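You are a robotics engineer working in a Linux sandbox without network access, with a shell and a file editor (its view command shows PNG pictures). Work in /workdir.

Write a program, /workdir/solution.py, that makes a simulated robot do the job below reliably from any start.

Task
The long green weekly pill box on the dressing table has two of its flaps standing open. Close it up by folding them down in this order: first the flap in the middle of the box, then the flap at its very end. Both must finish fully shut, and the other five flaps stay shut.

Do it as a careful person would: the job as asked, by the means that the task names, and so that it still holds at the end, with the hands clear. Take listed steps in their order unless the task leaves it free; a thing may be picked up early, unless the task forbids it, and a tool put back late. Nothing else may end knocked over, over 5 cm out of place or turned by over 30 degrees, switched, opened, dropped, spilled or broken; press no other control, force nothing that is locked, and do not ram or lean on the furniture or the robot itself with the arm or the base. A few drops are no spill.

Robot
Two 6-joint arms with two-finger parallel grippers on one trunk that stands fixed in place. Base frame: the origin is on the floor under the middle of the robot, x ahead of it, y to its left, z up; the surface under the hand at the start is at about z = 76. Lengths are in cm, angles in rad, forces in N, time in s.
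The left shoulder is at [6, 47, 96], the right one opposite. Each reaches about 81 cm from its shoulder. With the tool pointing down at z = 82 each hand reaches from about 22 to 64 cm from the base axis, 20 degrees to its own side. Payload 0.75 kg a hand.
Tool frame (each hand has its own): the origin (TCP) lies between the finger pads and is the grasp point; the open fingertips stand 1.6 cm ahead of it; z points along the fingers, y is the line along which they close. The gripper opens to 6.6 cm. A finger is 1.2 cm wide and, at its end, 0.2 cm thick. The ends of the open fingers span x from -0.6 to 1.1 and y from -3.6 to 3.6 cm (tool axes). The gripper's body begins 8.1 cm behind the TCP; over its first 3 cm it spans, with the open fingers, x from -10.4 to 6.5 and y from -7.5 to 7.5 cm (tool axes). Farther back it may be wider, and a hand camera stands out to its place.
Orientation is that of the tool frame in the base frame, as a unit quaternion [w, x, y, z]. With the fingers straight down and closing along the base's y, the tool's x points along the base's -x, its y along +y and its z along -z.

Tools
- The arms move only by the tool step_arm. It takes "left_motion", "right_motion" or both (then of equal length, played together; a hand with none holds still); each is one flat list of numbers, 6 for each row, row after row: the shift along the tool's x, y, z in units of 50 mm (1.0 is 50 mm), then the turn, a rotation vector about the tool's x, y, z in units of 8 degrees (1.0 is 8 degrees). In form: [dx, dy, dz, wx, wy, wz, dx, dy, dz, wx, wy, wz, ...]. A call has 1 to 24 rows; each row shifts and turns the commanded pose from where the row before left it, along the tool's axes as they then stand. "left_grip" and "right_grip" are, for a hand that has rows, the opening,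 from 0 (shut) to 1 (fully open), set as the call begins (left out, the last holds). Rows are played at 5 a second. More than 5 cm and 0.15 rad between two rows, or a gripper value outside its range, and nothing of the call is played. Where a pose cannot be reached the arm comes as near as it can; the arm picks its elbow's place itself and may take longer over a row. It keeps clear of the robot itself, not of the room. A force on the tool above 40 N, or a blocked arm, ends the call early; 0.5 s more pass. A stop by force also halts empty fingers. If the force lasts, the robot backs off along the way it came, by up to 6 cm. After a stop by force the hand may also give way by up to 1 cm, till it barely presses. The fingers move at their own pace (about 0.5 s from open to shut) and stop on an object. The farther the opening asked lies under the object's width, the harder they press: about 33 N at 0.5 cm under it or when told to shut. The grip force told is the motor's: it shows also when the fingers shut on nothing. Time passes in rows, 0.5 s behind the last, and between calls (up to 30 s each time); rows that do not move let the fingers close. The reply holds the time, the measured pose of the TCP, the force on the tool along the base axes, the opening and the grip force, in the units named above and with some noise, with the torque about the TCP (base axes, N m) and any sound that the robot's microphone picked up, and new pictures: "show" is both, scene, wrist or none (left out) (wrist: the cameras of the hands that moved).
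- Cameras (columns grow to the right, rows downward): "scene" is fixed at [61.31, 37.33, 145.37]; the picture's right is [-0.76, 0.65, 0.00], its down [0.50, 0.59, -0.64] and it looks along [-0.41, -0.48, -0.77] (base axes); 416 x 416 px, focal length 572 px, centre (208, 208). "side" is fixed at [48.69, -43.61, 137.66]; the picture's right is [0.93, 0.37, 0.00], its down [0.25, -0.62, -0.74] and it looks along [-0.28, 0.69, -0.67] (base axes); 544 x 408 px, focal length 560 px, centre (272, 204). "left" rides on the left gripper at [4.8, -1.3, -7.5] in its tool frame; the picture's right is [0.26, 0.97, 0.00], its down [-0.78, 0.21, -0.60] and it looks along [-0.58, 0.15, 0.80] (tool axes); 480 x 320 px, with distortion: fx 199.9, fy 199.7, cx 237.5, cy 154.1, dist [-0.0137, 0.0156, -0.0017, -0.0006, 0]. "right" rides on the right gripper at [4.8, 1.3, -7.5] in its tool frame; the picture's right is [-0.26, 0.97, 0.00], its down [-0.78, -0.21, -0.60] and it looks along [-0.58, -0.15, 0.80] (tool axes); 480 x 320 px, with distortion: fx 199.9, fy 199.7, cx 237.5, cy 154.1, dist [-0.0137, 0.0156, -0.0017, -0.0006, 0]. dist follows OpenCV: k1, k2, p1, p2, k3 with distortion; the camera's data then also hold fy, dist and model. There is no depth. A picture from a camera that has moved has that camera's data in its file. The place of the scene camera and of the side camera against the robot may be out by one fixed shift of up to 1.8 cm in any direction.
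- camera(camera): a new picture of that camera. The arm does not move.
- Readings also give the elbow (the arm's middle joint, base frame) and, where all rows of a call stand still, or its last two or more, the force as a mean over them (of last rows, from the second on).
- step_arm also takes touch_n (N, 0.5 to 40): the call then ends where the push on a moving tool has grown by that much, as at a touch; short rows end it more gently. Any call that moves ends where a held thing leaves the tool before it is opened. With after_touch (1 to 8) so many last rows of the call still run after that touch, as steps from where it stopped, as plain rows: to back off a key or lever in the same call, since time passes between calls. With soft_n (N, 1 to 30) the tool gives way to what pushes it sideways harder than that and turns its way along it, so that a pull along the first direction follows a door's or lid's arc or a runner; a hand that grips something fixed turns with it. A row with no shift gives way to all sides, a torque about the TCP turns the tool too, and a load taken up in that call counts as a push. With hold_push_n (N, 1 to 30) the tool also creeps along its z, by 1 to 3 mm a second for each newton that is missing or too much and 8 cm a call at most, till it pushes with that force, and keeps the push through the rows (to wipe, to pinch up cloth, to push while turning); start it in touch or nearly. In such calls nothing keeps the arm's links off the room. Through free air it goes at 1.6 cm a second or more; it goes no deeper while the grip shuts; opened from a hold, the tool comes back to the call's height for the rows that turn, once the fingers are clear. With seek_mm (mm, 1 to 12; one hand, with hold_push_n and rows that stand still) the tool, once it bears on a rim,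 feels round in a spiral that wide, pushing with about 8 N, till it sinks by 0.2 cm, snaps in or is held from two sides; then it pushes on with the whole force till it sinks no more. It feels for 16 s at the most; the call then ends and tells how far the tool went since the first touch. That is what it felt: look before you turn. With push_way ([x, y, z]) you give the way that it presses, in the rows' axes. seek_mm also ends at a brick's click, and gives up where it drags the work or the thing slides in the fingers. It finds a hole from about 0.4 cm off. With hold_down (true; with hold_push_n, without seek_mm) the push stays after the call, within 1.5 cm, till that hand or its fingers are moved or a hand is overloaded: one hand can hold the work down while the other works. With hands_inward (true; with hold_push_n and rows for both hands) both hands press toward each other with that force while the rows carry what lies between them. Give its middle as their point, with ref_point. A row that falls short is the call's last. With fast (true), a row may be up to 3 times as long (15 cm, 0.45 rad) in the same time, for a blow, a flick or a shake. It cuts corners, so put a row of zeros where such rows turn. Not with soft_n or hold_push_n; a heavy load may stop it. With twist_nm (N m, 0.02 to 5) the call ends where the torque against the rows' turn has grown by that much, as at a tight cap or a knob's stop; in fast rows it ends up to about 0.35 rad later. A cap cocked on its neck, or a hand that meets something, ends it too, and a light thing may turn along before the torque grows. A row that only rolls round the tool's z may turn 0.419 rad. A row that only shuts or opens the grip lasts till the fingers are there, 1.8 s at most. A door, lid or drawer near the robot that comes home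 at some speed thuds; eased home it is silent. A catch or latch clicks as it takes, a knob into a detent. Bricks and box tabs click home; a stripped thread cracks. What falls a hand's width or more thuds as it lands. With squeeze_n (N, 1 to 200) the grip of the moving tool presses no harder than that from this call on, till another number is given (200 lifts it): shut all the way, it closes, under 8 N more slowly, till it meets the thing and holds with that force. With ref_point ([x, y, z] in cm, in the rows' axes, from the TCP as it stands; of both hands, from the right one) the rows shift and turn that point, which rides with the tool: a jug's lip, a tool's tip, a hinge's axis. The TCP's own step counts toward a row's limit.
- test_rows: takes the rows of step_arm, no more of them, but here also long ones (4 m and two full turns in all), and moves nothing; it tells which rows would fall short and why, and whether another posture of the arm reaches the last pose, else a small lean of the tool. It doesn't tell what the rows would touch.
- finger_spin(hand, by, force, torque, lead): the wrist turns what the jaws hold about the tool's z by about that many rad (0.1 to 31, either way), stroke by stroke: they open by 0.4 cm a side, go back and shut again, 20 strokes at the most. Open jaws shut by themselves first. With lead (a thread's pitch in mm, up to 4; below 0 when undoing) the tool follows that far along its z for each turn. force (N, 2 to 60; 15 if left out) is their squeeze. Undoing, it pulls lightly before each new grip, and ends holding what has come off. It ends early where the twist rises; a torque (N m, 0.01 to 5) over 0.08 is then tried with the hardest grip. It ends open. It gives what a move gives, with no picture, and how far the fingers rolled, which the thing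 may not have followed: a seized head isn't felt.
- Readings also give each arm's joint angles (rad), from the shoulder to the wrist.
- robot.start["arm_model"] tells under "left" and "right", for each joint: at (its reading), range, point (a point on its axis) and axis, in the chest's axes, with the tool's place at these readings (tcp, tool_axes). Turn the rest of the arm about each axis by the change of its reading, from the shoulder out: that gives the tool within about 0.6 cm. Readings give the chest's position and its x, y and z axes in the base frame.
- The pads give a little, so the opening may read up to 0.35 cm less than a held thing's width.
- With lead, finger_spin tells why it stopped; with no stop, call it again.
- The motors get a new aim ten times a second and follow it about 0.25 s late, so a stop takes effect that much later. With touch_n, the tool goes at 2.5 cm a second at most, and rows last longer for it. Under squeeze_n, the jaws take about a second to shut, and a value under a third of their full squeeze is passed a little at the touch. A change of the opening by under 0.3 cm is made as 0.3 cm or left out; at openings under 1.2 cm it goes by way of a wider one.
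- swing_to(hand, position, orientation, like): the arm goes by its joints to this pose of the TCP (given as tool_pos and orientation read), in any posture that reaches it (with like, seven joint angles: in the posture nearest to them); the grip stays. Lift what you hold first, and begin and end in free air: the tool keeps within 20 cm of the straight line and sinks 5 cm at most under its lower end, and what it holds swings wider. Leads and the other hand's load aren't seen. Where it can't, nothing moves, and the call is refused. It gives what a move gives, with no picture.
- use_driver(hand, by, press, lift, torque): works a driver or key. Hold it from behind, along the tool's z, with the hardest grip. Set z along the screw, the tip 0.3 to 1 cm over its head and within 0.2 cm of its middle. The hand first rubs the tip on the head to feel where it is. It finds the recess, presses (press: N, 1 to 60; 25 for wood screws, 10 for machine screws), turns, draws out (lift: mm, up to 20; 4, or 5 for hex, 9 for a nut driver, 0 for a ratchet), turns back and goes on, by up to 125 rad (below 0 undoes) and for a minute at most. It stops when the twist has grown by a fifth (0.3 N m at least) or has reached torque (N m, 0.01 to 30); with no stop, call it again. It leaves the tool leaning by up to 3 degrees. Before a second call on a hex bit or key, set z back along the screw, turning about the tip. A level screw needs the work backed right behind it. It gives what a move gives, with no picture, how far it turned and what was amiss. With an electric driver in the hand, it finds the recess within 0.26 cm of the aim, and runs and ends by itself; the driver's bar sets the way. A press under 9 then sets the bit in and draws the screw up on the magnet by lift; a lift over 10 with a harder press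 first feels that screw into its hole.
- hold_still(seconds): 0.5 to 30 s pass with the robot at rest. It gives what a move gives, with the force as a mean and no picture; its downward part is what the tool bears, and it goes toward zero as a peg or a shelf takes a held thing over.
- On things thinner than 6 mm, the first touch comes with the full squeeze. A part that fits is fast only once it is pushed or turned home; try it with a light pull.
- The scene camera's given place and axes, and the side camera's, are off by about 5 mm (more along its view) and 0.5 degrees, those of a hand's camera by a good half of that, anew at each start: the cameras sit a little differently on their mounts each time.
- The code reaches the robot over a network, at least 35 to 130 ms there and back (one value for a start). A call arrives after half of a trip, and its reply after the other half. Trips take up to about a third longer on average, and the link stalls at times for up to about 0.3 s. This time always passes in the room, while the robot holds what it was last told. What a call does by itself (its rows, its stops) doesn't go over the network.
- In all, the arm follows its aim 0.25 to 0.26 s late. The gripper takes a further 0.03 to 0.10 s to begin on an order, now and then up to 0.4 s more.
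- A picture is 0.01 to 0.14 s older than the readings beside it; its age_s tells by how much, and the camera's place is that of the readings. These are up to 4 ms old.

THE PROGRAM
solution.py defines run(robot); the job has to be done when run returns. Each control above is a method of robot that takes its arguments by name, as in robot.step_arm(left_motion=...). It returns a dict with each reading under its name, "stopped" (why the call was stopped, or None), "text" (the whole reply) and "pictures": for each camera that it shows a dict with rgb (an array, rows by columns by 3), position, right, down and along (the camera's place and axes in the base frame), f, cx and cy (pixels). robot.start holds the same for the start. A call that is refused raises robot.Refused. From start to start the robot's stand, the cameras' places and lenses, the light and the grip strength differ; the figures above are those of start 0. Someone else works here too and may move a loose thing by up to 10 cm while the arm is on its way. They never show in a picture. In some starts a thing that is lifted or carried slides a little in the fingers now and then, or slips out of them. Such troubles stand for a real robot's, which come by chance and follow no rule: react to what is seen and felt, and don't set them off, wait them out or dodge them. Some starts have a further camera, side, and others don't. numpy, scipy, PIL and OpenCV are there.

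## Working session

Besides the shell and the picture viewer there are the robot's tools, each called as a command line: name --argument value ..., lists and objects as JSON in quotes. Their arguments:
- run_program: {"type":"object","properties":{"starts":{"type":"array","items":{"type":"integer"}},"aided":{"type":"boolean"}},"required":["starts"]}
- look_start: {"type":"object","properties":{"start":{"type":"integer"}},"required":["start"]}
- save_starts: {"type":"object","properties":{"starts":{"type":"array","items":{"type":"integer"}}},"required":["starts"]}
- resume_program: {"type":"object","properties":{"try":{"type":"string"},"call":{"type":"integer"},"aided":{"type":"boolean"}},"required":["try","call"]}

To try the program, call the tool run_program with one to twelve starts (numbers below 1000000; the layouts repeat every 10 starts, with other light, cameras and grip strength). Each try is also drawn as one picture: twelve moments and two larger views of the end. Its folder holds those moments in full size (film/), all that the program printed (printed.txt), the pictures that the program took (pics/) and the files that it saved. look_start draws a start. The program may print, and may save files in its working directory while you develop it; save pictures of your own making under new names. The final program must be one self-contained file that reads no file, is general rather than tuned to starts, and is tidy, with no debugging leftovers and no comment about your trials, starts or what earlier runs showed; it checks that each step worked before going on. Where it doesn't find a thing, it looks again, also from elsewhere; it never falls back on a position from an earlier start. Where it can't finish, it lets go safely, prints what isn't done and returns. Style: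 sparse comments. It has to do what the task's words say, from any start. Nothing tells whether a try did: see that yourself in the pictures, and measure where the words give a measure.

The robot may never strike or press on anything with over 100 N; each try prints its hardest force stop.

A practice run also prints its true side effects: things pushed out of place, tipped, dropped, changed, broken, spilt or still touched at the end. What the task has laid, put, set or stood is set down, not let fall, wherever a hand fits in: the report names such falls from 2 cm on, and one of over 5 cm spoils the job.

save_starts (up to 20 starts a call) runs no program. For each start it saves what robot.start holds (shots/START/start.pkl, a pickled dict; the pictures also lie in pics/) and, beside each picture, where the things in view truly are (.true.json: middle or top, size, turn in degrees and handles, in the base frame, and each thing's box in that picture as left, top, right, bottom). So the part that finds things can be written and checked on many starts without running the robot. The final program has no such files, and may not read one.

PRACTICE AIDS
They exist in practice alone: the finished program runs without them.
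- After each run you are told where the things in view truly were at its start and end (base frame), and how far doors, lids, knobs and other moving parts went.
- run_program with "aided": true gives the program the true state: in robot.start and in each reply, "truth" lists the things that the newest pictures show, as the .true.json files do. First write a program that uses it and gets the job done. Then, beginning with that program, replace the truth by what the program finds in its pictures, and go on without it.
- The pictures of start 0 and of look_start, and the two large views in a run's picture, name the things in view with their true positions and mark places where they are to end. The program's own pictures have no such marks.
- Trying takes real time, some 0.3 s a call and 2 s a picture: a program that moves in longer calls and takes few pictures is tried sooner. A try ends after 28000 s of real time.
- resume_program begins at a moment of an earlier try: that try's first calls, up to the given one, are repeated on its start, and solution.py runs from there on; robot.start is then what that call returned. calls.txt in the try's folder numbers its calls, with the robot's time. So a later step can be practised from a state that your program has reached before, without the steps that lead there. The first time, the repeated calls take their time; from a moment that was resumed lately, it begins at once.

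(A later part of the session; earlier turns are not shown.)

run_program --starts '[0,1,3,5,7,9,10,16]' --aided true

```text
start 0: the program ran to its end; ended at 66 s after 54 calls; force stops 0; side effects: none; picture: runs/003_start0/film.png
truly, at the start (base frame, cm): spare green wednesday lid middle [43.5, -2.0, 80.7], turned to 100.0 degrees (shut 0.0, open 115.0); spare green sunday lid middle [43.5, 6.9, 80.7], turned to 100.0 degrees (shut 0.0, open 115.0); makeup sponge middle [49.0, 24.0, 77.4]; spare green saturday lid middle [40.7, -10.9, 78.6], turned to -0.0 degrees (shut 0.0, open 115.0); spare green friday lid middle [40.7, -8.0, 78.6], turned to -0.0 degrees (shut 0.0, open 115.0); eye shadow lid middle [48.9, 10.0, 77.5], turned to -0.0 degrees (shut 0.0, open 115.0); hair brush middle [44.0, 45.0, 77.0], turned -100.0 degrees; spare green thursday lid middle [40.7, -5.0, 78.6], turned to -0.0 degrees (shut 0.0, open 115.0); eye shadow middle [49.0, 10.0, 76.5], turned -90.0 degrees; flat iron jaw middle [65.9, 24.7, 81.6], turned to 12.0 degrees (shut 12.0, open 0.0); hair roller middle [49.0, -13.0, 79.1], turned 180.0 degrees; spare green monday lid middle [40.7, 3.9, 78.6], turned to -0.0 degrees (shut 0.0, open 115.0); spare green tuesday lid middle [40.7, 1.0, 78.6], turned to -0.0 degrees (shut 0.0, open 115.0); pill organizer middle [41.0, -2.0, 77.2], turned -90.0 degrees; silicone heat mat middle [70.7, 24.9, 76.6], its own corners [[85.9, 31.4, 76.6], [56.2, 31.6, 76.6], [55.6, 19.3, 76.6], [85.3, 19.2, 76.6]], 100% lying open; remover pot lid middle [58.0, -21.9, 79.4], turned to -0.0 degrees (shut 0.0, open 150.0)
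truly, at the end (base frame, cm): spare green wednesday lid middle [39.8, -1.9, 78.6], turned to -0.0 degrees (shut 0.0, open 115.0); spare green sunday lid middle [39.7, 7.0, 78.6], turned to -0.0 degrees (shut 0.0, open 115.0); spare green monday lid middle [39.7, 4.0, 78.6], turned to -0.0 degrees (shut 0.0, open 115.0); spare green tuesday lid middle [39.7, 1.1, 78.6], turned to -0.0 degrees (shut 0.0, open 115.0); eye shadow lid middle [48.9, 10.0, 77.5], turned to -0.0 degrees (shut 0.0, open 115.0); eye shadow middle [49.0, 10.0, 76.5], turned -90.0 degrees; pill organizer middle [40.1, -1.9, 77.2], turned -90.0 degrees; spare green thursday lid middle [39.8, -4.9, 78.6], turned to -0.0 degrees (shut 0.0, open 115.0); spare green friday lid middle [39.8, -7.9, 78.6], turned to -0.0 degrees (shut 0.0, open 115.0); makeup sponge middle [49.0, 24.0, 77.4]; spare green saturday lid middle [39.8, -10.8, 78.6], turned to -0.0 degrees (shut 0.0, open 115.0); hair roller middle [49.0, -13.0, 79.1], turned 180.0 degrees; flat iron jaw middle [65.9, 24.7, 81.6], turned to 12.0 degrees (shut 12.0, open 0.0); hair roller middle [70.8, 3.0, 81.1], turned 180.0 degrees; roller case button middle [65.0, -12.0, 80.3], slid to -0.0 (shut 0.0, open 0.3); hot roller case middle [71.1, -5.0, 80.5], turned -90.0 degrees
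truly, parts that move: spare green wednesday lid turns from 0 (shut) to 115 (open) degrees: 100 at the start, -0 to 100 on the way, -0 at the end; spare green sunday lid turns from 0 (shut) to 115 (open) degrees: 100 at the start, -0 to 100.2 on the way, -0 at the end; spare green saturday lid turns from 0 (shut) to 115 (open) degrees: -0 at the start, -0 to -0 on the way, -0 at the end; spare green friday lid turns from 0 (shut) to 115 (open) degrees: -0 at the start, -0 to -0 on the way, -0 at the end; eye shadow lid turns from 0 (shut) to 115 (open) degrees: -0 at the start, -0 to -0 on the way, -0 at the end; spare green thursday lid turns from 0 (shut) to 115 (open) degrees: -0 at the start, -0 to -0 on the way, -0 at the end; flat iron jaw turns from 12 (shut) to 0 (open) degrees: 12 at the start, 12 to 12 on the way, 12 at the end; spare green monday lid turns from 0 (shut) to 115 (open) degrees: -0 at the start, -0 to -0 on the way, -0 at the end
 tip [45.39  6.5  81.81] err [ 0.36 -0.17  0.83] F [4.1, -3.4, 5.2]   [('wed', -0.0, [42.6, -2.4]), ('sun', 100.2, [42.5, 6.5])]
l s t 41.8 tip [44.3   6.88 80.7 ] err [ 0.16  0.22 -0.77] F [14.1, -13.2, -1.5]   
l sweep t 42.8 tip [43.59  6.61 80.63] err [ 0.05  0.32 -1.73] F [16.0, -14.9, -7.2]   
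l sweep t 43.9 tip [42.85  6.42 81.7 ] err [ 0.11  0.25 -1.63] F [17.1, -17.5, -6.8]   [('wed', -0.0, [42.6, -2.4]), ('sun', 84.2, [42.5, 6.5])]
l sweep t 44.9 tip [41.87  6.61 81.58] err [ 0.08  0.35 -1.55] F [17.3, -18.5, -4.5]   
l sweep t 46.0 tip [40.97  6.46 81.22] err [ 0.05  0.31 -1.53] F [17.0, -17.7, -5.3]   [('wed', -0.0, [42.6, -2.4]), ('sun', 53.1, [42.5, 6.5])]
l sweep t 47.0 tip [40.24  6.49 80.77] err [ 0.09  0.3  -1.56] F [16.1, -17.3, -4.6]   
l sweep t 47.7 tip [39.56  6.49 80.38] err [ 0.05  0.29 -1.48] F [16.3, -17.2, -5.9]   
l sweep t 48.7 tip [39.23  6.49 79.97] err [ 0.08  0.28 -1.31] F [10.1, -11.7, -5.5]   [('wed', -0.0, [42.6, -2.4]), ('sun', 20.8, [42.5, 6.5])]
l press t 49.9 tip [39.25  6.46 79.96] err [ 0.13  0.24 -0.92] F [12.63, -14.28, -3.14]   
l press t 51.0 tip [39.25  6.46 79.86] err [ 0.18  0.2  -0.62] F [11.04, -12.5, -1.76]   
l press t 52.2 tip [39.27  6.42 79.78] err [ 0.25  0.12 -0.3 ] F [8.73, -9.85, -0.69]   
l press t 53.3 tip [39.25  6.44 79.61] err [ 0.3   0.06 -0.07] F [8.39, -9.07, 0.67]   
l press t 54.5 tip [39.27  6.42 79.45] err [ 0.38 -0.02  0.17] F [7.27, -7.2, 2.22]   
l press t 55.6 tip [39.26  6.42 79.28] err [ 0.44 -0.1   0.4 ] F [5.56, -6.12, 3.35]   
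l press t 56.8 tip [39.2   6.49 79.07] err [ 0.44 -0.11  0.59] F [4.7, -5.24, 3.93]   
l press t 57.9 tip [39.26  6.41 78.99] err [ 0.5  -0.2   0.91] F [1.44, -2.31, 5.55]   
l press t 59.1 tip [39.31  6.34 78.86] err [ 0.61 -0.36  1.19] F [3.35, -3.31, 9.13]   
l press t 60.2 tip [39.3   6.33 78.66] err [ 0.71 -0.52  1.38] F [7.13, -8.04, 11.42]   
l press t 61.4 tip [39.3   6.29 78.59] err [ 0.81 -0.73  1.71] F [7.51, -9.12, 15.13]  click 
l held t 62.1 tip [39.3   6.28 78.59] err [ 0.81 -0.74  1.71] F [7.21, -8.88, 14.16]   [('wed', -0.0, [42.6, -2.6]), ('sun', -0.0, [42.6, 6.4])]
l release t 63.9 tip [38.79  6.82 80.86] err [-0.36  0.61 -1.92] F [-1.1, 0.9, -8.5]   
l check t 64.9 tip [40.86  6.83 83.16] err [-0.24  0.43 -1.24] F [-6.5, 5.2, -6.7]   [('wed', -0.0, [42.1, -1.9]), ('sun', -0.0, [42.0, 7.0])]
l check2 t 66.0 tip [41.2   7.43 86.48] err [-0.3   0.43 -1.92] F [-1.1, 0.0, -10.1]   [('wed', -0.0, [42.1, -1.9]), ('sun', -0.0, [42.0, 7.0])]

start 1: the program ran to its end; ended at 70 s after 58 calls; force stops 0; side effects: none; picture: runs/003_start1/film.png
truly, at the start (base frame, cm): spare green wednesday lid middle [38.5, -12.0, 80.7], turned to 100.0 degrees (shut 0.0, open 115.0); spare green sunday lid middle [38.5, -3.1, 80.7], turned to 100.0 degrees (shut 0.0, open 115.0); hair roller middle [44.0, -23.0, 79.1], turned 180.0 degrees; remover pot lid middle [53.0, -31.9, 79.4], turned to -0.0 degrees (shut 0.0, open 150.0); remover pad pot middle [53.0, -32.0, 77.5], turned 180.0 degrees; spare green saturday lid middle [35.7, -20.9, 78.6], turned to -0.0 degrees (shut 0.0, open 115.0); roller case button middle [60.0, -22.0, 80.3], slid to -0.0 (shut 0.0, open 0.3); spare green friday lid middle [35.7, -18.0, 78.6], turned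 to -0.0 degrees (shut 0.0, open 115.0); makeup sponge middle [44.0, 14.0, 77.4]; wax warmer dial middle [58.5, -43.0, 80.0], turned to 0.0 degrees (shut 0.0, open 120.0); spare green thursday lid middle [35.7, -15.0, 78.6], turned to -0.0 degrees (shut 0.0, open 115.0); eye shadow lid middle [43.9, 0.0, 77.5], turned to -0.0 degrees (shut 0.0, open 115.0); spare green monday lid middle [35.7, -6.1, 78.6], turned to -0.0 degrees (shut 0.0, open 115.0); wax pot middle [45.0, -49.0, 79.5], turned 180.0 degrees; eye shadow middle [44.0, 0.0, 76.5], turned -90.0 degrees; spare green tuesday lid middle [35.7, -9.0, 78.6], turned to -0.0 degrees (shut 0.0, open 115.0)
truly, at the end (base frame, cm): spare green wednesday lid middle [34.8, -13.1, 78.6], turned to -0.0 degrees (shut 0.0, open 115.0); spare green sunday lid middle [34.7, -4.1, 78.6], turned to -0.0 degrees (shut 0.0, open 115.0); spare green monday lid middle [34.7, -7.1, 78.6], turned to -0.0 degrees (shut 0.0, open 115.0); spare green tuesday lid middle [34.8, -10.1, 78.6], turned to -0.0 degrees (shut 0.0, open 115.0); eye shadow lid middle [43.9, 0.0, 77.5], turned to -0.0 degrees (shut 0.0, open 115.0); pill organizer middle [35.1, -13.1, 77.2], turned -89.0 degrees; eye shadow middle [44.0, 0.0, 76.5], turned -90.0 degrees; spare green thursday lid middle [34.8, -16.0, 78.6], turned to -0.0 degrees (shut 0.0, open 115.0); spare green friday lid middle [34.9, -19.0, 78.6], turned to -0.0 degrees (shut 0.0, open 115.0); spare green saturday lid middle [34.9, -22.0, 78.6], turned to -0.0 degrees (shut 0.0, open 115.0); hair roller middle [44.0, -23.0, 79.1], turned 180.0 degrees; makeup sponge middle [44.0, 14.0, 77.4]; hair brush middle [39.0, 35.0, 77.0], turned -100.0 degrees; roller case button middle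 [60.0, -22.0, 80.3], slid to -0.0 (shut 0.0, open 0.3); hair roller middle [65.8, -11.0, 81.1], turned 180.0 degrees; flat iron jaw middle [60.9, 14.7, 81.6], turned to 12.0 degrees (shut 12.0, open 0.0)
truly, parts that move: spare green wednesday lid turns from 0 (shut) to 115 (open) degrees: 100 at the start, -0 to 100 on the way, -0 at the end; spare green sunday lid turns from 0 (shut) to 115 (open) degrees: 100 at the start, -0 to 100.2 on the way, -0 at the end; remover pot lid turns from 0 (shut) to 150 (open) degrees: -0 at the start, -0 to -0 on the way, -0 at the end; spare green saturday lid turns from 0 (shut) to 115 (open) degrees: -0 at the start, -0 to -0 on the way, -0 at the end; roller case button slides from 0 (shut) to 3 (open) mm: -0 at the start, -0 to -0 on the way, -0 at the end; spare green friday lid turns from 0 (shut) to 115 (open) degrees: -0 at the start, -0 to -0 on the way, -0 at the end; wax warmer dial turns from 0 (shut) to 120 (open) degrees: 0 at the start, 0 to 0 on the way, 0 at the end; spare green thursday lid turns from 0 (shut) to 115 (open) degrees: -0 at the start, -0 to -0 on the way, -0 at the end
 F [2.3, 2.4, 6.1]   [('wed', -0.0, [37.4, -12.6]), ('sun', 100.2, [37.4, -3.7])]
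r s t 43.5 tip [39.04 -4.   80.7 ] err [ 0.2  -0.19 -0.86] F [10.5, 12.3, -1.8]   
r sweep t 44.5 tip [38.52 -3.87 80.67] err [ 0.13 -0.37 -1.79] F [9.5, 11.0, -7.0]   
r sweep t 45.6 tip [37.76 -3.54 81.79] err [ 0.19 -0.21 -1.6 ] F [13.1, 16.1, -6.3]   [('wed', -0.0, [37.4, -12.6]), ('sun', 84.6, [37.4, -3.7])]
r sweep t 46.6 tip [36.67 -3.89 81.53] err [ 0.06 -0.4  -1.57] F [13.5, 16.3, -4.0]   
r sweep t 47.8 tip [35.85 -3.74 81.27] err [ 0.01 -0.44 -1.51] F [12.7, 17.3, -4.0]   [('wed', -0.0, [37.4, -12.6]), ('sun', 55.5, [37.4, -3.7])]
r sweep t 48.8 tip [35.21 -3.69 80.83] err [ 0.13 -0.43 -1.48] F [12.3, 16.7, -4.6]   
r sweep t 49.7 tip [34.53 -3.7  80.39] err [ 0.16 -0.42 -1.39] F [12.7, 15.8, -5.4]   
r sweep t 50.7 tip [34.1  -3.75 79.94] err [ 0.16 -0.48 -1.25] F [10.4, 16.0, -4.5]   [('wed', -0.0, [37.4, -12.6]), ('sun', 24.4, [37.4, -3.7])]
r press t 51.9 tip [34.04 -3.62 79.9 ] err [ 0.1  -0.4  -0.89] F [10.19, 13.43, -3.33]   
r press t 53.1 tip [34.12 -3.51 79.91] err [ 0.12 -0.2  -0.48] F [7.84, 10.78, -1.05]   
r press t 54.2 tip [34.1  -3.55 79.73] err [ 0.12 -0.06 -0.26] F [5.73, 9.66, 0.34]   
r press t 55.4 tip [34.11 -3.59 79.54] err [ 0.13  0.06 -0.05] F [4.93, 8.19, 1.62]   
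r press t 56.6 tip [34.25 -3.62 79.45] err [0.29 0.14 0.26] F [3.26, 6.44, 3.31]   
r press t 57.8 tip [34.19 -3.76 79.15] err [0.37 0.09 0.37] F [3.42, 5.72, 3.8]   
r press t 58.9 tip [34.2  -3.64 79.06] err [0.48 0.15 0.68] F [2.48, 2.4, 5.48]   
r press t 60.1 tip [34.1  -3.69 78.72] err [0.48 0.17 0.74] F [2.58, 2.72, 5.83]   
r press t 61.3 tip [34.11 -3.63 78.51] err [0.49 0.24 0.93] F [2.13, 2.12, 8.28]   
r press t 62.6 tip [34.19 -3.49 78.46] err [0.58 0.45 1.27] F [1.54, 1.48, 11.3]   
r press t 63.8 tip [34.17 -3.46 78.31] err [0.65 0.69 1.52] F [4.56, 6.23, 13.91]   
r press t 65.0 tip [34.17 -3.43 78.19] err [0.72 0.96 1.8 ] F [6.29, 10.46, 15.23]  click 
r held t 65.8 tip [34.17 -3.42 78.19] err [0.72 0.97 1.8 ] F [6.23, 10.47, 14.46]   [('wed', -0.0, [37.5, -12.4]), ('sun', -0.0, [37.5, -3.5])]
r release t 67.7 tip [33.85 -3.85 80.75] err [-0.09 -0.57 -1.94] F [-0.4, -1.5, -8.8]   
r check t 68.7 tip [35.93 -4.04 82.66] err [-0.07 -0.54 -1.74] F [-2.1, -1.7, -8.6]   [('wed', -0.0, [37.1, -13.0]), ('sun', -0.0, [37.0, -4.1])]
r check2 t 69.9 tip [36.4 -4.3 86.5] err [-0.1 -0.2 -1.9] F [-0.9, 0.3, -9.0]   [('wed', -0.0, [37.1, -13.0]), ('sun', -0.0, [37.0, -4.1])]

start 3: the program ran to its end; ended at 75 s after 60 calls; force stops 0; side effects: none; picture: runs/003_start3/film.png
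truly, at the start (base frame, cm): spare green wednesday lid middle [43.5, -2.0, 80.7], turned to 100.0 degrees (shut 0.0, open 115.0); spare green sunday lid middle [43.5, 6.9, 80.7], turned to 100.0 degrees (shut 0.0, open 115.0); makeup sponge middle [49.0, 24.0, 77.4]; spare green monday lid middle [40.7, 3.9, 78.6], turned to -0.0 degrees (shut 0.0, open 115.0); eye shadow lid middle [48.9, 10.0, 77.5], turned to -0.0 degrees (shut 0.0, open 115.0); eye shadow middle [49.0, 10.0, 76.5], turned -90.0 degrees; spare green tuesday lid middle [40.7, 1.0, 78.6], turned to -0.0 degrees (shut 0.0, open 115.0); spare green saturday lid middle [40.7, -10.9, 78.6], turned to -0.0 degrees (shut 0.0, open 115.0); spare green friday lid middle [40.7, -8.0, 78.6], turned to -0.0 degrees (shut 0.0, open 115.0); spare green thursday lid middle [40.7, -5.0, 78.6], turned to -0.0 degrees (shut 0.0, open 115.0); hair brush middle [44.0, 45.0, 77.0], turned -100.0 degrees; hair roller middle [49.0, -13.0, 79.1], turned 180.0 degrees; pill organizer middle [41.0, -2.0, 77.2], turned -90.0 degrees; flat iron jaw middle [65.9, 24.7, 81.6], turned to 12.0 degrees (shut 12.0, open 0.0); remover pot lid middle [58.0, -21.9, 79.4], turned to -0.0 degrees (shut 0.0, open 150.0); remover pad pot middle [58.0, -22.0, 77.5], turned 180.0 degrees
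truly, at the end (base frame, cm): spare green wednesday lid middle [39.7, -2.1, 78.6], turned to -0.0 degrees (shut 0.0, open 115.0); spare green sunday lid middle [39.7, 6.8, 78.6], turned to -0.0 degrees (shut 0.0, open 115.0); spare green monday lid middle [39.7, 3.9, 78.6], turned to -0.0 degrees (shut 0.0, open 115.0); spare green tuesday lid middle [39.7, 0.9, 78.6], turned to -0.0 degrees (shut 0.0, open 115.0); eye shadow lid middle [48.9, 10.0, 77.5], turned to -0.0 degrees (shut 0.0, open 115.0); eye shadow middle [49.0, 10.0, 76.5], turned -90.0 degrees; pill organizer middle [40.0, -2.1, 77.2], turned -90.0 degrees; spare green thursday lid middle [39.7, -5.0, 78.6], turned to -0.0 degrees (shut 0.0, open 115.0); spare green friday lid middle [39.7, -8.0, 78.6], turned to -0.0 degrees (shut 0.0, open 115.0); spare green saturday lid middle [39.8, -11.0, 78.6], turned to -0.0 degrees (shut 0.0, open 115.0); makeup sponge middle [49.0, 24.0, 77.4]; hair roller middle [49.0, -13.0, 79.1], turned 180.0 degrees; hair roller middle [70.8, 3.0, 81.1], turned 180.0 degrees; wax pot middle [50.0, -39.0, 79.5], turned 180.0 degrees; roller case button middle [65.0, -12.0, 80.3], slid to -0.0 (shut 0.0, open 0.3); hot roller case middle [71.1, -5.0, 80.5], turned -90.0 degrees
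truly, parts that move: spare green wednesday lid turns from 0 (shut) to 115 (open) degrees: 100 at the start, -0 to 100 on the way, -0 at the end; spare green sunday lid turns from 0 (shut) to 115 (open) degrees: 100 at the start, -0 to 100.1 on the way, -0 at the end; spare green monday lid turns from 0 (shut) to 115 (open) degrees: -0 at the start, -0 to -0 on the way, -0 at the end; eye shadow lid turns from 0 (shut) to 115 (open) degrees: -0 at the start, -0 to -0 on the way, -0 at the end; spare green tuesday lid turns from 0 (shut) to 115 (open) degrees: -0 at the start, -0 to -0 on the way, -0 at the end; spare green saturday lid turns from 0 (shut) to 115 (open) degrees: -0 at the start, -0 to -0 on the way, -0 at the end; spare green friday lid turns from 0 (shut) to 115 (open) degrees: -0 at the start, -0 to -0 on the way, -0 at the end; spare green thursday lid turns from 0 (shut) to 115 (open) degrees: -0 at the start, -0 to -0 on the way, -0 at the end
9] F [14.9, -14.5, -3.1]   
l sweep t 48.2 tip [43.68  6.19 81.11] err [-0.01  0.27 -1.69] F [12.8, -10.8, -6.0]   
l sweep t 49.4 tip [42.73  6.2  81.66] err [-0.07  0.27 -1.63] F [17.1, -16.6, -4.0]   [('wed', -0.0, [42.5, -2.7]), ('sun', 83.7, [42.5, 6.2])]
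l sweep t 50.4 tip [41.96  6.23 81.66] err [-0.01  0.3  -1.48] F [16.2, -16.8, -4.2]   
l sweep t 51.6 tip [40.9   6.26 81.26] err [-0.11  0.36 -1.42] F [16.1, -16.1, -3.0]   [('wed', -0.0, [42.5, -2.7]), ('sun', 52.7, [42.5, 6.2])]
l sweep t 52.5 tip [40.32  6.16 80.81] err [ 0.01  0.32 -1.41] F [15.5, -15.8, -2.9]   
l sweep t 53.5 tip [39.61  6.26 80.32] err [ 0.02  0.38 -1.4 ] F [14.8, -15.6, -4.0]   
l sweep t 54.5 tip [39.16  6.15 79.92] err [-0.02  0.33 -1.27] F [14.3, -14.8, -4.5]   [('wed', -0.0, [42.5, -2.7]), ('sun', 16.9, [42.5, 6.2])]
l press t 55.7 tip [39.25  6.04 79.9 ] err [ 0.02  0.17 -0.89] F [11.5, -12.99, -2.13]   
l press t 56.9 tip [39.13  6.21 79.59] err [-0.05  0.17 -0.8 ] F [10.67, -12.43, -1.57]   
l press t 58.0 tip [39.2   6.1  79.61] err [-0.05  0.07 -0.38] F [6.32, -8.24, 0.16]   
l press t 59.2 tip [39.24  6.09 79.45] err [-0.   -0.03 -0.15] F [6.92, -8.85, 1.78]   
l press t 60.4 tip [39.21  6.13 79.23] err [ 0.01 -0.1   0.03] F [5.47, -7.64, 2.79]   
l press t 61.6 tip [39.25  6.09 79.12] err [ 0.06 -0.21  0.32] F [4.66, -6.11, 4.12]   
l press t 62.8 tip [39.32  6.04 79.05] err [ 0.18 -0.37  0.65] F [5.38, -7.37, 8.53]   
l press t 63.9 tip [39.33  6.03 79.01] err [ 0.31 -0.54  1.01] F [8.2, -10.33, 11.58]   
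l press t 65.1 tip [39.34  6.   79.  ] err [ 0.45 -0.74  1.4 ] F [7.38, -10.05, 13.92]   
l press t 66.3 tip [39.34  5.99 79.  ] err [ 0.59 -0.95  1.8 ] F [8.18, -10.92, 15.23]   
l press t 67.5 tip [39.34  5.99 78.98] err [ 0.73 -1.16  2.18] F [7.83, -11.32, 17.38]   
l press t 68.7 tip [39.32  6.02 78.86] err [ 0.85 -1.34  2.46] F [7.89, -10.77, 17.6]   
l press t 69.8 tip [39.32  6.02 78.79] err [ 0.97 -1.52  2.79] F [9.05, -12.28, 20.94]  click 
l held t 70.6 tip [39.31  6.02 78.79] err [ 0.96 -1.52  2.79] F [8.54, -11.85, 20.86]   [('wed', -0.0, [42.6, -2.8]), ('sun', -0.0, [42.6, 6.1])]
l release t 72.6 tip [38.92  6.4  81.05] err [-0.27  0.58 -1.65] F [-2.1, 3.8, -7.6]   
l check t 73.6 tip [40.68  6.37 83.16] err [-0.42  0.27 -1.24] F [-6.4, 6.5, -5.8]   [('wed', -0.0, [42.0, -2.1]), ('sun', -0.0, [42.0, 6.8])]
l check2 t 74.8 tip [41.08  7.07 86.46] err [-0.42  0.27 -1.94] F [-3.4, 1.4, -8.8]   [('wed', -0.0, [42.0, -2.1]), ('sun', -0.0, [42.0, 6.8])]

start 5: the program ran to its end; ended at 70 s after 53 calls; force stops 0; side effects: none; picture: runs/003_start5/film.png
truly, at the start (base frame, cm): spare green wednesday lid middle [38.5, -7.0, 80.7], turned to 100.0 degrees (shut 0.0, open 115.0); spare green sunday lid middle [38.5, 1.9, 80.7], turned to 100.0 degrees (shut 0.0, open 115.0); hair roller middle [44.0, -18.0, 79.1], turned -180.0 degrees; remover pot lid middle [53.0, -26.9, 79.4], turned to -0.0 degrees (shut 0.0, open 150.0); remover pad pot middle [53.0, -27.0, 77.5], turned -180.0 degrees; spare green saturday lid middle [35.7, -15.9, 78.6], turned to -0.0 degrees (shut 0.0, open 115.0); spare green friday lid middle [35.7, -12.9, 78.6], turned to -0.0 degrees (shut 0.0, open 115.0); roller case button middle [60.0, -17.0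, 80.3], slid to -0.0 (shut 0.0, open 0.3); spare green thursday lid middle [35.7, -10.0, 78.6], turned to -0.0 degrees (shut 0.0, open 115.0); wax warmer dial middle [58.5, -38.0, 80.0], turned to 0.0 degrees (shut 0.0, open 120.0); wax pot middle [45.0, -44.0, 79.5], turned -180.0 degrees; pill organizer middle [36.0, -7.0, 77.2], turned -90.0 degrees; spare green monday lid middle [35.7, -1.1, 78.6], turned to -0.0 degrees (shut 0.0, open 115.0); spare green tuesday lid middle [35.7, -4.0, 78.6], turned to -0.0 degrees (shut 0.0, open 115.0); eye shadow lid middle [43.9, 5.0, 77.5], turned to -0.0 degrees (shut 0.0, open 115.0); eye shadow middle [44.0, 5.0, 76.5], turned -90.0 degrees
truly, at the end (base frame, cm): spare green wednesday lid middle [34.8, -6.9, 78.6], turned to -0.0 degrees (shut 0.0, open 115.0); spare green sunday lid middle [34.8, 2.0, 78.6], turned to -0.0 degrees (shut 0.0, open 115.0); spare green monday lid middle [34.8, -1.0, 78.6], turned to -0.0 degrees (shut 0.0, open 115.0); spare green tuesday lid middle [34.8, -3.9, 78.6], turned to -0.0 degrees (shut 0.0, open 115.0); eye shadow lid middle [43.9, 5.0, 77.5], turned to -0.0 degrees (shut 0.0, open 115.0); eye shadow middle [44.0, 5.0, 76.5], turned -90.0 degrees; pill organizer middle [35.1, -6.9, 77.2], turned -90.0 degrees; spare green thursday lid middle [34.8, -9.9, 78.6], turned to -0.0 degrees (shut 0.0, open 115.0); spare green friday lid middle [34.8, -12.8, 78.6], turned to -0.0 degrees (shut 0.0, open 115.0); spare green saturday lid middle [34.8, -15.8, 78.6], turned to -0.0 degrees (shut 0.0, open 115.0); makeup sponge middle [44.0, 19.0, 77.4]; hair roller middle [44.0, -18.0, 79.1], turned -180.0 degrees; wax pot middle [45.0, -44.0, 79.5], turned -180.0 degrees; hair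 roller middle [65.8, -2.0, 81.1], turned -180.0 degrees; flat iron jaw middle [60.9, 19.7, 81.6], turned to 12.0 degrees (shut 12.0, open 0.0); roller case button middle [60.0, -17.0, 80.3], slid to -0.0 (shut 0.0, open 0.3)
truly, parts that move: spare green wednesday lid turns from 0 (shut) to 115 (open) degrees: 100 at the start, -0 to 100 on the way, -0 at the end; spare green sunday lid turns from 0 (shut) to 115 (open) degrees: 100 at the start, -0 to 100.1 on the way, -0 at the end; remover pot lid turns from 0 (shut) to 150 (open) degrees: -0 at the start, -0 to -0 on the way, -0 at the end; spare green saturday lid turns from 0 (shut) to 115 (open) degrees: -0 at the start, -0 to -0 on the way, -0 at the end; spare green friday lid turns from 0 (shut) to 115 (open) degrees: -0 at the start, -0 to -0 on the way, -0 at the end; roller case button slides from 0 (shut) to 3 (open) mm: -0 at the start, -0 to -0 on the way, -0 at the end; spare green thursday lid turns from 0 (shut) to 115 (open) degrees: -0 at the start, -0 to -0 on the way, -0 at the end; wax warmer dial turns from 0 (shut) to 120 (open) degrees: 0 at the start, 0 to 0 on the way, 0 at the end
 41.8 tip [40.48  1.26 81.94] err [ 0.04 -0.24  0.99] F [2.7, -4.9, 6.1]   [('wed', -0.0, [37.5, -7.6]), ('sun', 100.1, [37.5, 1.3])]
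l s t 42.9 tip [39.42  1.78 80.72] err [-0.04  0.24 -0.58] F [12.5, -14.9, -2.1]   
l sweep t 43.9 tip [38.6   1.53 80.7 ] err [-0.14  0.46 -1.49] F [0.5, 0.8, -6.9]   
l sweep t 45.1 tip [37.81  1.09 81.39] err [-0.13  0.26 -1.7 ] F [5.8, -7.7, -6.7]   [('wed', -0.0, [37.5, -7.6]), ('sun', 80.8, [37.5, 1.3])]
l sweep t 46.2 tip [37.1   1.34 81.71] err [ 0.07  0.3  -1.49] F [15.0, -21.4, -3.4]   
l sweep t 47.4 tip [36.    1.2  81.16] err [ 0.07  0.2  -1.52] F [14.6, -19.9, -4.0]   [('wed', -0.0, [37.5, -7.6]), ('sun', 51.2, [37.5, 1.3])]
l sweep t 48.5 tip [35.2   1.28 80.92] err [ 0.07  0.18 -1.4 ] F [13.4, -20.0, -3.9]   
l sweep t 49.5 tip [34.53  1.25 80.31] err [ 0.    0.13 -1.39] F [12.6, -19.2, -4.1]   
l sweep t 50.5 tip [34.19  1.46 79.83] err [-0.    0.29 -1.36] F [13.3, -20.3, -5.0]   [('wed', -0.0, [37.5, -7.6]), ('sun', 17.2, [37.5, 1.3])]
l press t 51.8 tip [34.23  1.37 79.84] err [ 0.03  0.36 -0.95] F [5.59, -7.82, -3.45]   
l press t 53.0 tip [34.15  1.18 79.89] err [-0.03  0.24 -0.5 ] F [-0.63, 2.73, -1.62]   
l press t 54.3 tip [34.32  0.94 79.95] err [ 0.09 -0.13 -0.04] F [5.55, -7.89, 0.86]   
l press t 55.7 tip [34.09  1.24 79.4 ] err [-0.02 -0.19 -0.19] F [7.49, -12.11, -0.26]   
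l press t 57.0 tip [34.26  1.18 79.4 ] err [ 0.05 -0.31  0.21] F [4.11, -7.65, 2.41]   
l press t 58.2 tip [34.17  1.33 79.07] err [ 0.02 -0.28  0.28] F [4.57, -8.9, 2.32]   
l press t 59.4 tip [34.24  1.23 79.01] err [ 0.06 -0.35  0.62] F [-0.4, -0.47, 4.11]   
l press t 60.6 tip [34.3   1.16 78.95] err [ 0.16 -0.48  0.96] F [2.54, -4.87, 5.82]   
l press t 61.9 tip [34.33  1.09 78.85] err [ 0.29 -0.69  1.26] F [3.55, -5.99, 9.75]   
l press t 63.1 tip [34.33  1.08 78.66] err [ 0.42 -0.91  1.47] F [5.38, -9.49, 10.82]   
l press t 64.4 tip [34.35  1.08 78.57] err [ 0.56 -1.13  1.78] F [7.47, -12.49, 13.72]  click 
l held t 65.2 tip [34.36  1.07 78.57] err [ 0.57 -1.14  1.78] F [6.94, -11.54, 13.91]   [('wed', -0.0, [37.6, -7.7]), ('sun', -0.0, [37.6, 1.2])]
l release t 67.3 tip [33.9   1.67 80.8 ] err [-0.3   0.5  -1.88] F [-0.4, 2.2, -8.9]   
l check t 68.3 tip [35.9   1.34 83.25] err [-0.2   0.14 -1.15] F [-5.8, 7.3, -6.2]   [('wed', -0.0, [37.1, -6.9]), ('sun', -0.0, [37.1, 2.0])]
l check2 t 69.6 tip [36.23  2.2  86.35] err [-0.37  0.2  -2.05] F [-2.6, 1.4, -9.0]   [('wed', -0.0, [37.1, -6.9]), ('sun', -0.0, [37.1, 2.0])]

start 7: the program ran to its end; ended at 68 s after 55 calls; force stops 0; side effects: none; picture: runs/003_start7/film.png
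truly, at the start (base frame, cm): spare green wednesday lid middle [38.5, -12.0, 80.7], turned to 100.0 degrees (shut 0.0, open 115.0); spare green sunday lid middle [38.5, -3.1, 80.7], turned to 100.0 degrees (shut 0.0, open 115.0); spare green monday lid middle [35.7, -6.1, 78.6], turned to -0.0 degrees (shut 0.0, open 115.0); eye shadow lid middle [43.9, 0.0, 77.5], turned to -0.0 degrees (shut 0.0, open 115.0); hair roller middle [44.0, -23.0, 79.1], turned 180.0 degrees; eye shadow middle [44.0, 0.0, 76.5], turned -90.0 degrees; makeup sponge middle [44.0, 14.0, 77.4]; spare green tuesday lid middle [35.7, -9.0, 78.6], turned to -0.0 degrees (shut 0.0, open 115.0); spare green saturday lid middle [35.7, -20.9, 78.6], turned to -0.0 degrees (shut 0.0, open 115.0); remover pot lid middle [53.0, -31.9, 79.4], turned to -0.0 degrees (shut 0.0, open 150.0); spare green friday lid middle [35.7, -18.0, 78.6], turned to -0.0 degrees (shut 0.0, open 115.0); remover pad pot middle [53.0, -32.0, 77.5], turned 180.0 degrees; pill organizer middle [36.0, -12.0, 77.2], turned -90.0 degrees; spare green thursday lid middle [35.7, -15.0, 78.6], turned to -0.0 degrees (shut 0.0, open 115.0); wax pot middle [45.0, -49.0, 79.5], turned 180.0 degrees; roller case button middle [60.0, -22.0, 80.3], slid to -0.0 (shut 0.0, open 0.3)
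truly, at the end (base frame, cm): spare green wednesday lid middle [34.8, -13.2, 78.6], turned to -0.0 degrees (shut 0.0, open 115.0); spare green sunday lid middle [34.6, -4.3, 78.6], turned to -0.0 degrees (shut 0.0, open 115.0); spare green monday lid middle [34.7, -7.2, 78.6], turned to -0.0 degrees (shut 0.0, open 115.0); spare green tuesday lid middle [34.7, -10.2, 78.6], turned to -0.0 degrees (shut 0.0, open 115.0); eye shadow lid middle [43.9, 0.0, 77.5], turned to -0.0 degrees (shut 0.0, open 115.0); pill organizer middle [35.1, -13.2, 77.2], turned -89.0 degrees; eye shadow middle [44.0, 0.0, 76.5], turned -90.0 degrees; spare green thursday lid middle [34.8, -16.1, 78.6], turned to -0.0 degrees (shut 0.0, open 115.0); spare green friday lid middle [34.9, -19.1, 78.6], turned to -0.0 degrees (shut 0.0, open 115.0); spare green saturday lid middle [34.9, -22.1, 78.6], turned to -0.0 degrees (shut 0.0, open 115.0); hair roller middle [44.0, -23.0, 79.1], turned 180.0 degrees; makeup sponge middle [44.0, 14.0, 77.4]; hair brush middle [39.0, 35.0, 77.0], turned -100.0 degrees; hair roller middle [65.8, -7.0, 81.1], turned 180.0 degrees; roller case button middle [60.0, -22.0, 80.3], slid to -0.0 (shut 0.0, open 0.3); flat iron jaw middle [60.9, 14.7, 81.6], turned to 12.0 degrees (shut 12.0, open 0.0)
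truly, parts that move: spare green wednesday lid turns from 0 (shut) to 115 (open) degrees: 100 at the start, -0 to 100 on the way, -0 at the end; spare green sunday lid turns from 0 (shut) to 115 (open) degrees: 100 at the start, -0 to 100.1 on the way, -0 at the end; spare green monday lid turns from 0 (shut) to 115 (open) degrees: -0 at the start, -0 to -0 on the way, -0 at the end; eye shadow lid turns from 0 (shut) to 115 (open) degrees: -0 at the start, -0 to -0 on the way, -0 at the end; spare green tuesday lid turns from 0 (shut) to 115 (open) degrees: -0 at the start, -0 to -0 on the way, -0 at the end; spare green saturday lid turns from 0 (shut) to 115 (open) degrees: -0 at the start, -0 to -0 on the way, -0 at the end; remover pot lid turns from 0 (shut) to 150 (open) degrees: -0 at the start, -0 to -0 on the way, -0 at the end; spare green friday lid turns from 0 (shut) to 115 (open) degrees: -0 at the start, -0 to -0 on the way, -0 at the end
.3, -6.2, 3.3]   
r behind t 41.0 tip [40.33 -3.45 82.08] err [0.27 0.09 0.52] F [2.4, 3.0, 5.1]   [('wed', -0.0, [37.4, -12.6]), ('sun', 100.1, [37.3, -3.6])]
r s t 42.1 tip [39.27 -4.01 80.87] err [ 0.24 -0.32 -0.91] F [11.5, 12.7, -1.8]   
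r sweep t 43.1 tip [38.41 -3.64 80.79] err [ 0.15 -0.37 -1.72] F [13.1, 15.6, -5.5]   
r sweep t 44.3 tip [37.67 -3.56 81.66] err [ 0.23 -0.33 -1.66] F [13.0, 15.8, -6.1]   [('wed', -0.0, [37.4, -12.6]), ('sun', 82.5, [37.3, -3.6])]
r sweep t 45.3 tip [36.58 -3.63 81.6 ] err [ 0.11 -0.36 -1.56] F [13.1, 16.3, -4.3]   
r sweep t 46.5 tip [35.77 -3.66 81.22] err [ 0.08 -0.43 -1.55] F [12.4, 15.7, -3.8]   [('wed', -0.0, [37.4, -12.6]), ('sun', 52.2, [37.3, -3.6])]
r sweep t 47.5 tip [35.11 -3.52 80.84] err [ 0.19 -0.35 -1.51] F [12.3, 15.4, -2.9]   
r sweep t 48.6 tip [34.41 -3.61 80.29] err [ 0.21 -0.37 -1.52] F [12.5, 15.9, -3.9]   
r sweep t 49.6 tip [34.   -3.64 80.  ] err [ 0.21 -0.41 -1.32] F [10.6, 14.7, -4.5]   [('wed', -0.0, [37.4, -12.6]), ('sun', 20.6, [37.3, -3.6])]
r press t 50.8 tip [34.05 -3.53 79.99] err [ 0.26 -0.34 -0.93] F [8.85, 12.42, -2.35]   
r press t 52.0 tip [34.05 -3.51 79.84] err [ 0.31 -0.25 -0.68] F [7.72, 10.54, -1.53]   
r press t 53.2 tip [34.01 -3.54 79.64] err [ 0.32 -0.2  -0.48] F [6.49, 8.99, 0.39]   
r press t 54.5 tip [34.09 -3.46 79.65] err [ 0.41 -0.05 -0.07] F [4.68, 6.46, 2.17]   
r press t 55.7 tip [33.97 -3.58 79.32] err [ 0.37 -0.04 -0.  ] F [4.05, 4.94, 2.62]   
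r press t 56.9 tip [34.05 -3.47 79.35] err [0.43 0.09 0.43] F [0.98, 0.32, 4.62]   
r press t 58.1 tip [34.05 -3.48 79.05] err [0.47 0.21 0.53] F [2.2, 2.67, 5.19]   
r press t 59.3 tip [34.01 -3.51 78.83] err [0.49 0.3  0.72] F [2.95, 3.64, 7.7]   
r press t 60.5 tip [34.05 -3.43 78.74] err [0.54 0.47 1.03] F [3.76, 5.21, 11.74]   
r press t 61.7 tip [34.05 -3.43 78.62] err [0.59 0.64 1.3 ] F [5.32, 8.35, 13.04]   
r press t 63.0 tip [34.05 -3.4  78.53] err [0.64 0.84 1.61] F [5.44, 8.47, 14.71]  click 
r held t 63.8 tip [34.06 -3.4  78.53] err [0.65 0.84 1.61] F [4.59, 8.3, 14.53]   [('wed', -0.0, [37.5, -12.5]), ('sun', -0.0, [37.4, -3.6])]
r release t 65.6 tip [33.65 -3.93 80.99] err [-0.15 -0.7  -1.83] F [0.3, -2.1, -8.5]   
r check t 66.6 tip [35.58 -3.91 82.78] err [-0.32 -0.31 -1.62] F [-2.9, -2.2, -6.9]   [('wed', -0.0, [37.1, -13.1]), ('sun', -0.0, [36.9, -4.2])]
r check2 t 67.8 tip [36.07 -4.45 86.53] err [-0.33 -0.25 -1.87] F [-0.5, 0.1, -8.2]   [('wed', -0.0, [37.1, -13.1]), ('sun', -0.0, [36.9, -4.2])]

start 9: the program ran to its end; ended at 67 s after 56 calls; force stops 0; side effects: none; picture: runs/003_start9/film.png
truly, at the start (base frame, cm): spare green wednesday lid middle [38.5, -12.0, 80.7], turned to 100.0 degrees (shut 0.0, open 115.0); spare green sunday lid middle [38.5, -3.1, 80.7], turned to 100.0 degrees (shut 0.0, open 115.0); spare green saturday lid middle [35.7, -20.9, 78.6], turned to -0.0 degrees (shut 0.0, open 115.0); spare green friday lid middle [35.7, -18.0, 78.6], turned to -0.0 degrees (shut 0.0, open 115.0); hair roller middle [44.0, -23.0, 79.1], turned 180.0 degrees; spare green thursday lid middle [35.7, -15.0, 78.6], turned to -0.0 degrees (shut 0.0, open 115.0); makeup sponge middle [44.0, 14.0,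 77.4]; spare green monday lid middle [35.7, -6.1, 78.6], turned to -0.0 degrees (shut 0.0, open 115.0); eye shadow lid middle [43.9, 0.0, 77.5], turned to -0.0 degrees (shut 0.0, open 115.0); spare green tuesday lid middle [35.7, -9.0, 78.6], turned to -0.0 degrees (shut 0.0, open 115.0); eye shadow middle [44.0, 0.0, 76.5], turned -90.0 degrees; pill organizer middle [36.0, -12.0, 77.2], turned -90.0 degrees; remover pot lid middle [53.0, -31.9, 79.4], turned to -0.0 degrees (shut 0.0, open 150.0); remover pad pot middle [53.0, -32.0, 77.5], turned 180.0 degrees; hair brush middle [39.0, 35.0, 77.0], turned -100.0 degrees; flat iron jaw middle [60.9, 14.7, 81.6], turned to 12.0 degrees (shut 12.0, open 0.0)
truly, at the end (base frame, cm): spare green wednesday lid middle [34.8, -13.1, 78.6], turned to -0.0 degrees (shut 0.0, open 115.0); spare green sunday lid middle [34.6, -4.2, 78.6], turned to -0.0 degrees (shut 0.0, open 115.0); spare green monday lid middle [34.7, -7.2, 78.6], turned to -0.0 degrees (shut 0.0, open 115.0); spare green tuesday lid middle [34.7, -10.2, 78.6], turned to -0.0 degrees (shut 0.0, open 115.0); eye shadow lid middle [43.9, 0.0, 77.5], turned to -0.0 degrees (shut 0.0, open 115.0); pill organizer middle [35.1, -13.1, 77.2], turned -89.0 degrees; eye shadow middle [44.0, 0.0, 76.5], turned -90.0 degrees; spare green thursday lid middle [34.8, -16.1, 78.6], turned to -0.0 degrees (shut 0.0, open 115.0); spare green friday lid middle [34.9, -19.1, 78.6], turned to -0.0 degrees (shut 0.0, open 115.0); spare green saturday lid middle [34.9, -22.0, 78.6], turned to -0.0 degrees (shut 0.0, open 115.0); hair roller middle [44.0, -23.0, 79.1], turned 180.0 degrees; makeup sponge middle [44.0, 14.0, 77.4]; hair brush middle [39.0, 35.0, 77.0], turned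 -100.0 degrees; roller case button middle [60.0, -22.0, 80.3], slid to -0.0 (shut 0.0, open 0.3); hair roller middle [65.8, -7.0, 81.1], turned 180.0 degrees; flat iron jaw middle [60.9, 14.7, 81.6], turned to 12.0 degrees (shut 12.0, open 0.0)
truly, parts that move: spare green wednesday lid turns from 0 (shut) to 115 (open) degrees: 100 at the start, -0 to 100 on the way, -0 at the end; spare green sunday lid turns from 0 (shut) to 115 (open) degrees: 100 at the start, -0 to 100.1 on the way, -0 at the end; spare green saturday lid turns from 0 (shut) to 115 (open) degrees: -0 at the start, -0 to -0 on the way, -0 at the end; spare green friday lid turns from 0 (shut) to 115 (open) degrees: -0 at the start, -0 to -0 on the way, -0 at the end; spare green thursday lid turns from 0 (shut) to 115 (open) degrees: -0 at the start, -0 to -0 on the way, -0 at the end; spare green monday lid turns from 0 (shut) to 115 (open) degrees: -0 at the start, -0 to -0 on the way, -0 at the end; eye shadow lid turns from 0 (shut) to 115 (open) degrees: -0 at the start, -0 to -0 on the way, -0 at the end; spare green tuesday lid turns from 0 (shut) to 115 (open) degrees: -0 at the start, -0 to -0 on the way, -0 at the end
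, -3.9, 3.2]   
r behind t 40.5 tip [40.27 -3.39 82.04] err [0.09 0.3  0.67] F [3.0, 5.4, 6.9]   [('wed', -0.0, [37.4, -12.5]), ('sun', 100.1, [37.3, -3.6])]
r s t 41.5 tip [39.29 -4.09 80.67] err [ 0.09 -0.19 -0.96] F [12.5, 14.4, -0.9]   
r sweep t 42.5 tip [38.39 -3.68 80.8 ] err [-0.02 -0.27 -1.76] F [11.6, 14.8, -7.0]   
r sweep t 43.7 tip [37.74 -3.57 81.69] err [ 0.12 -0.24 -1.67] F [13.5, 17.0, -6.4]   [('wed', -0.0, [37.4, -12.5]), ('sun', 84.1, [37.3, -3.6])]
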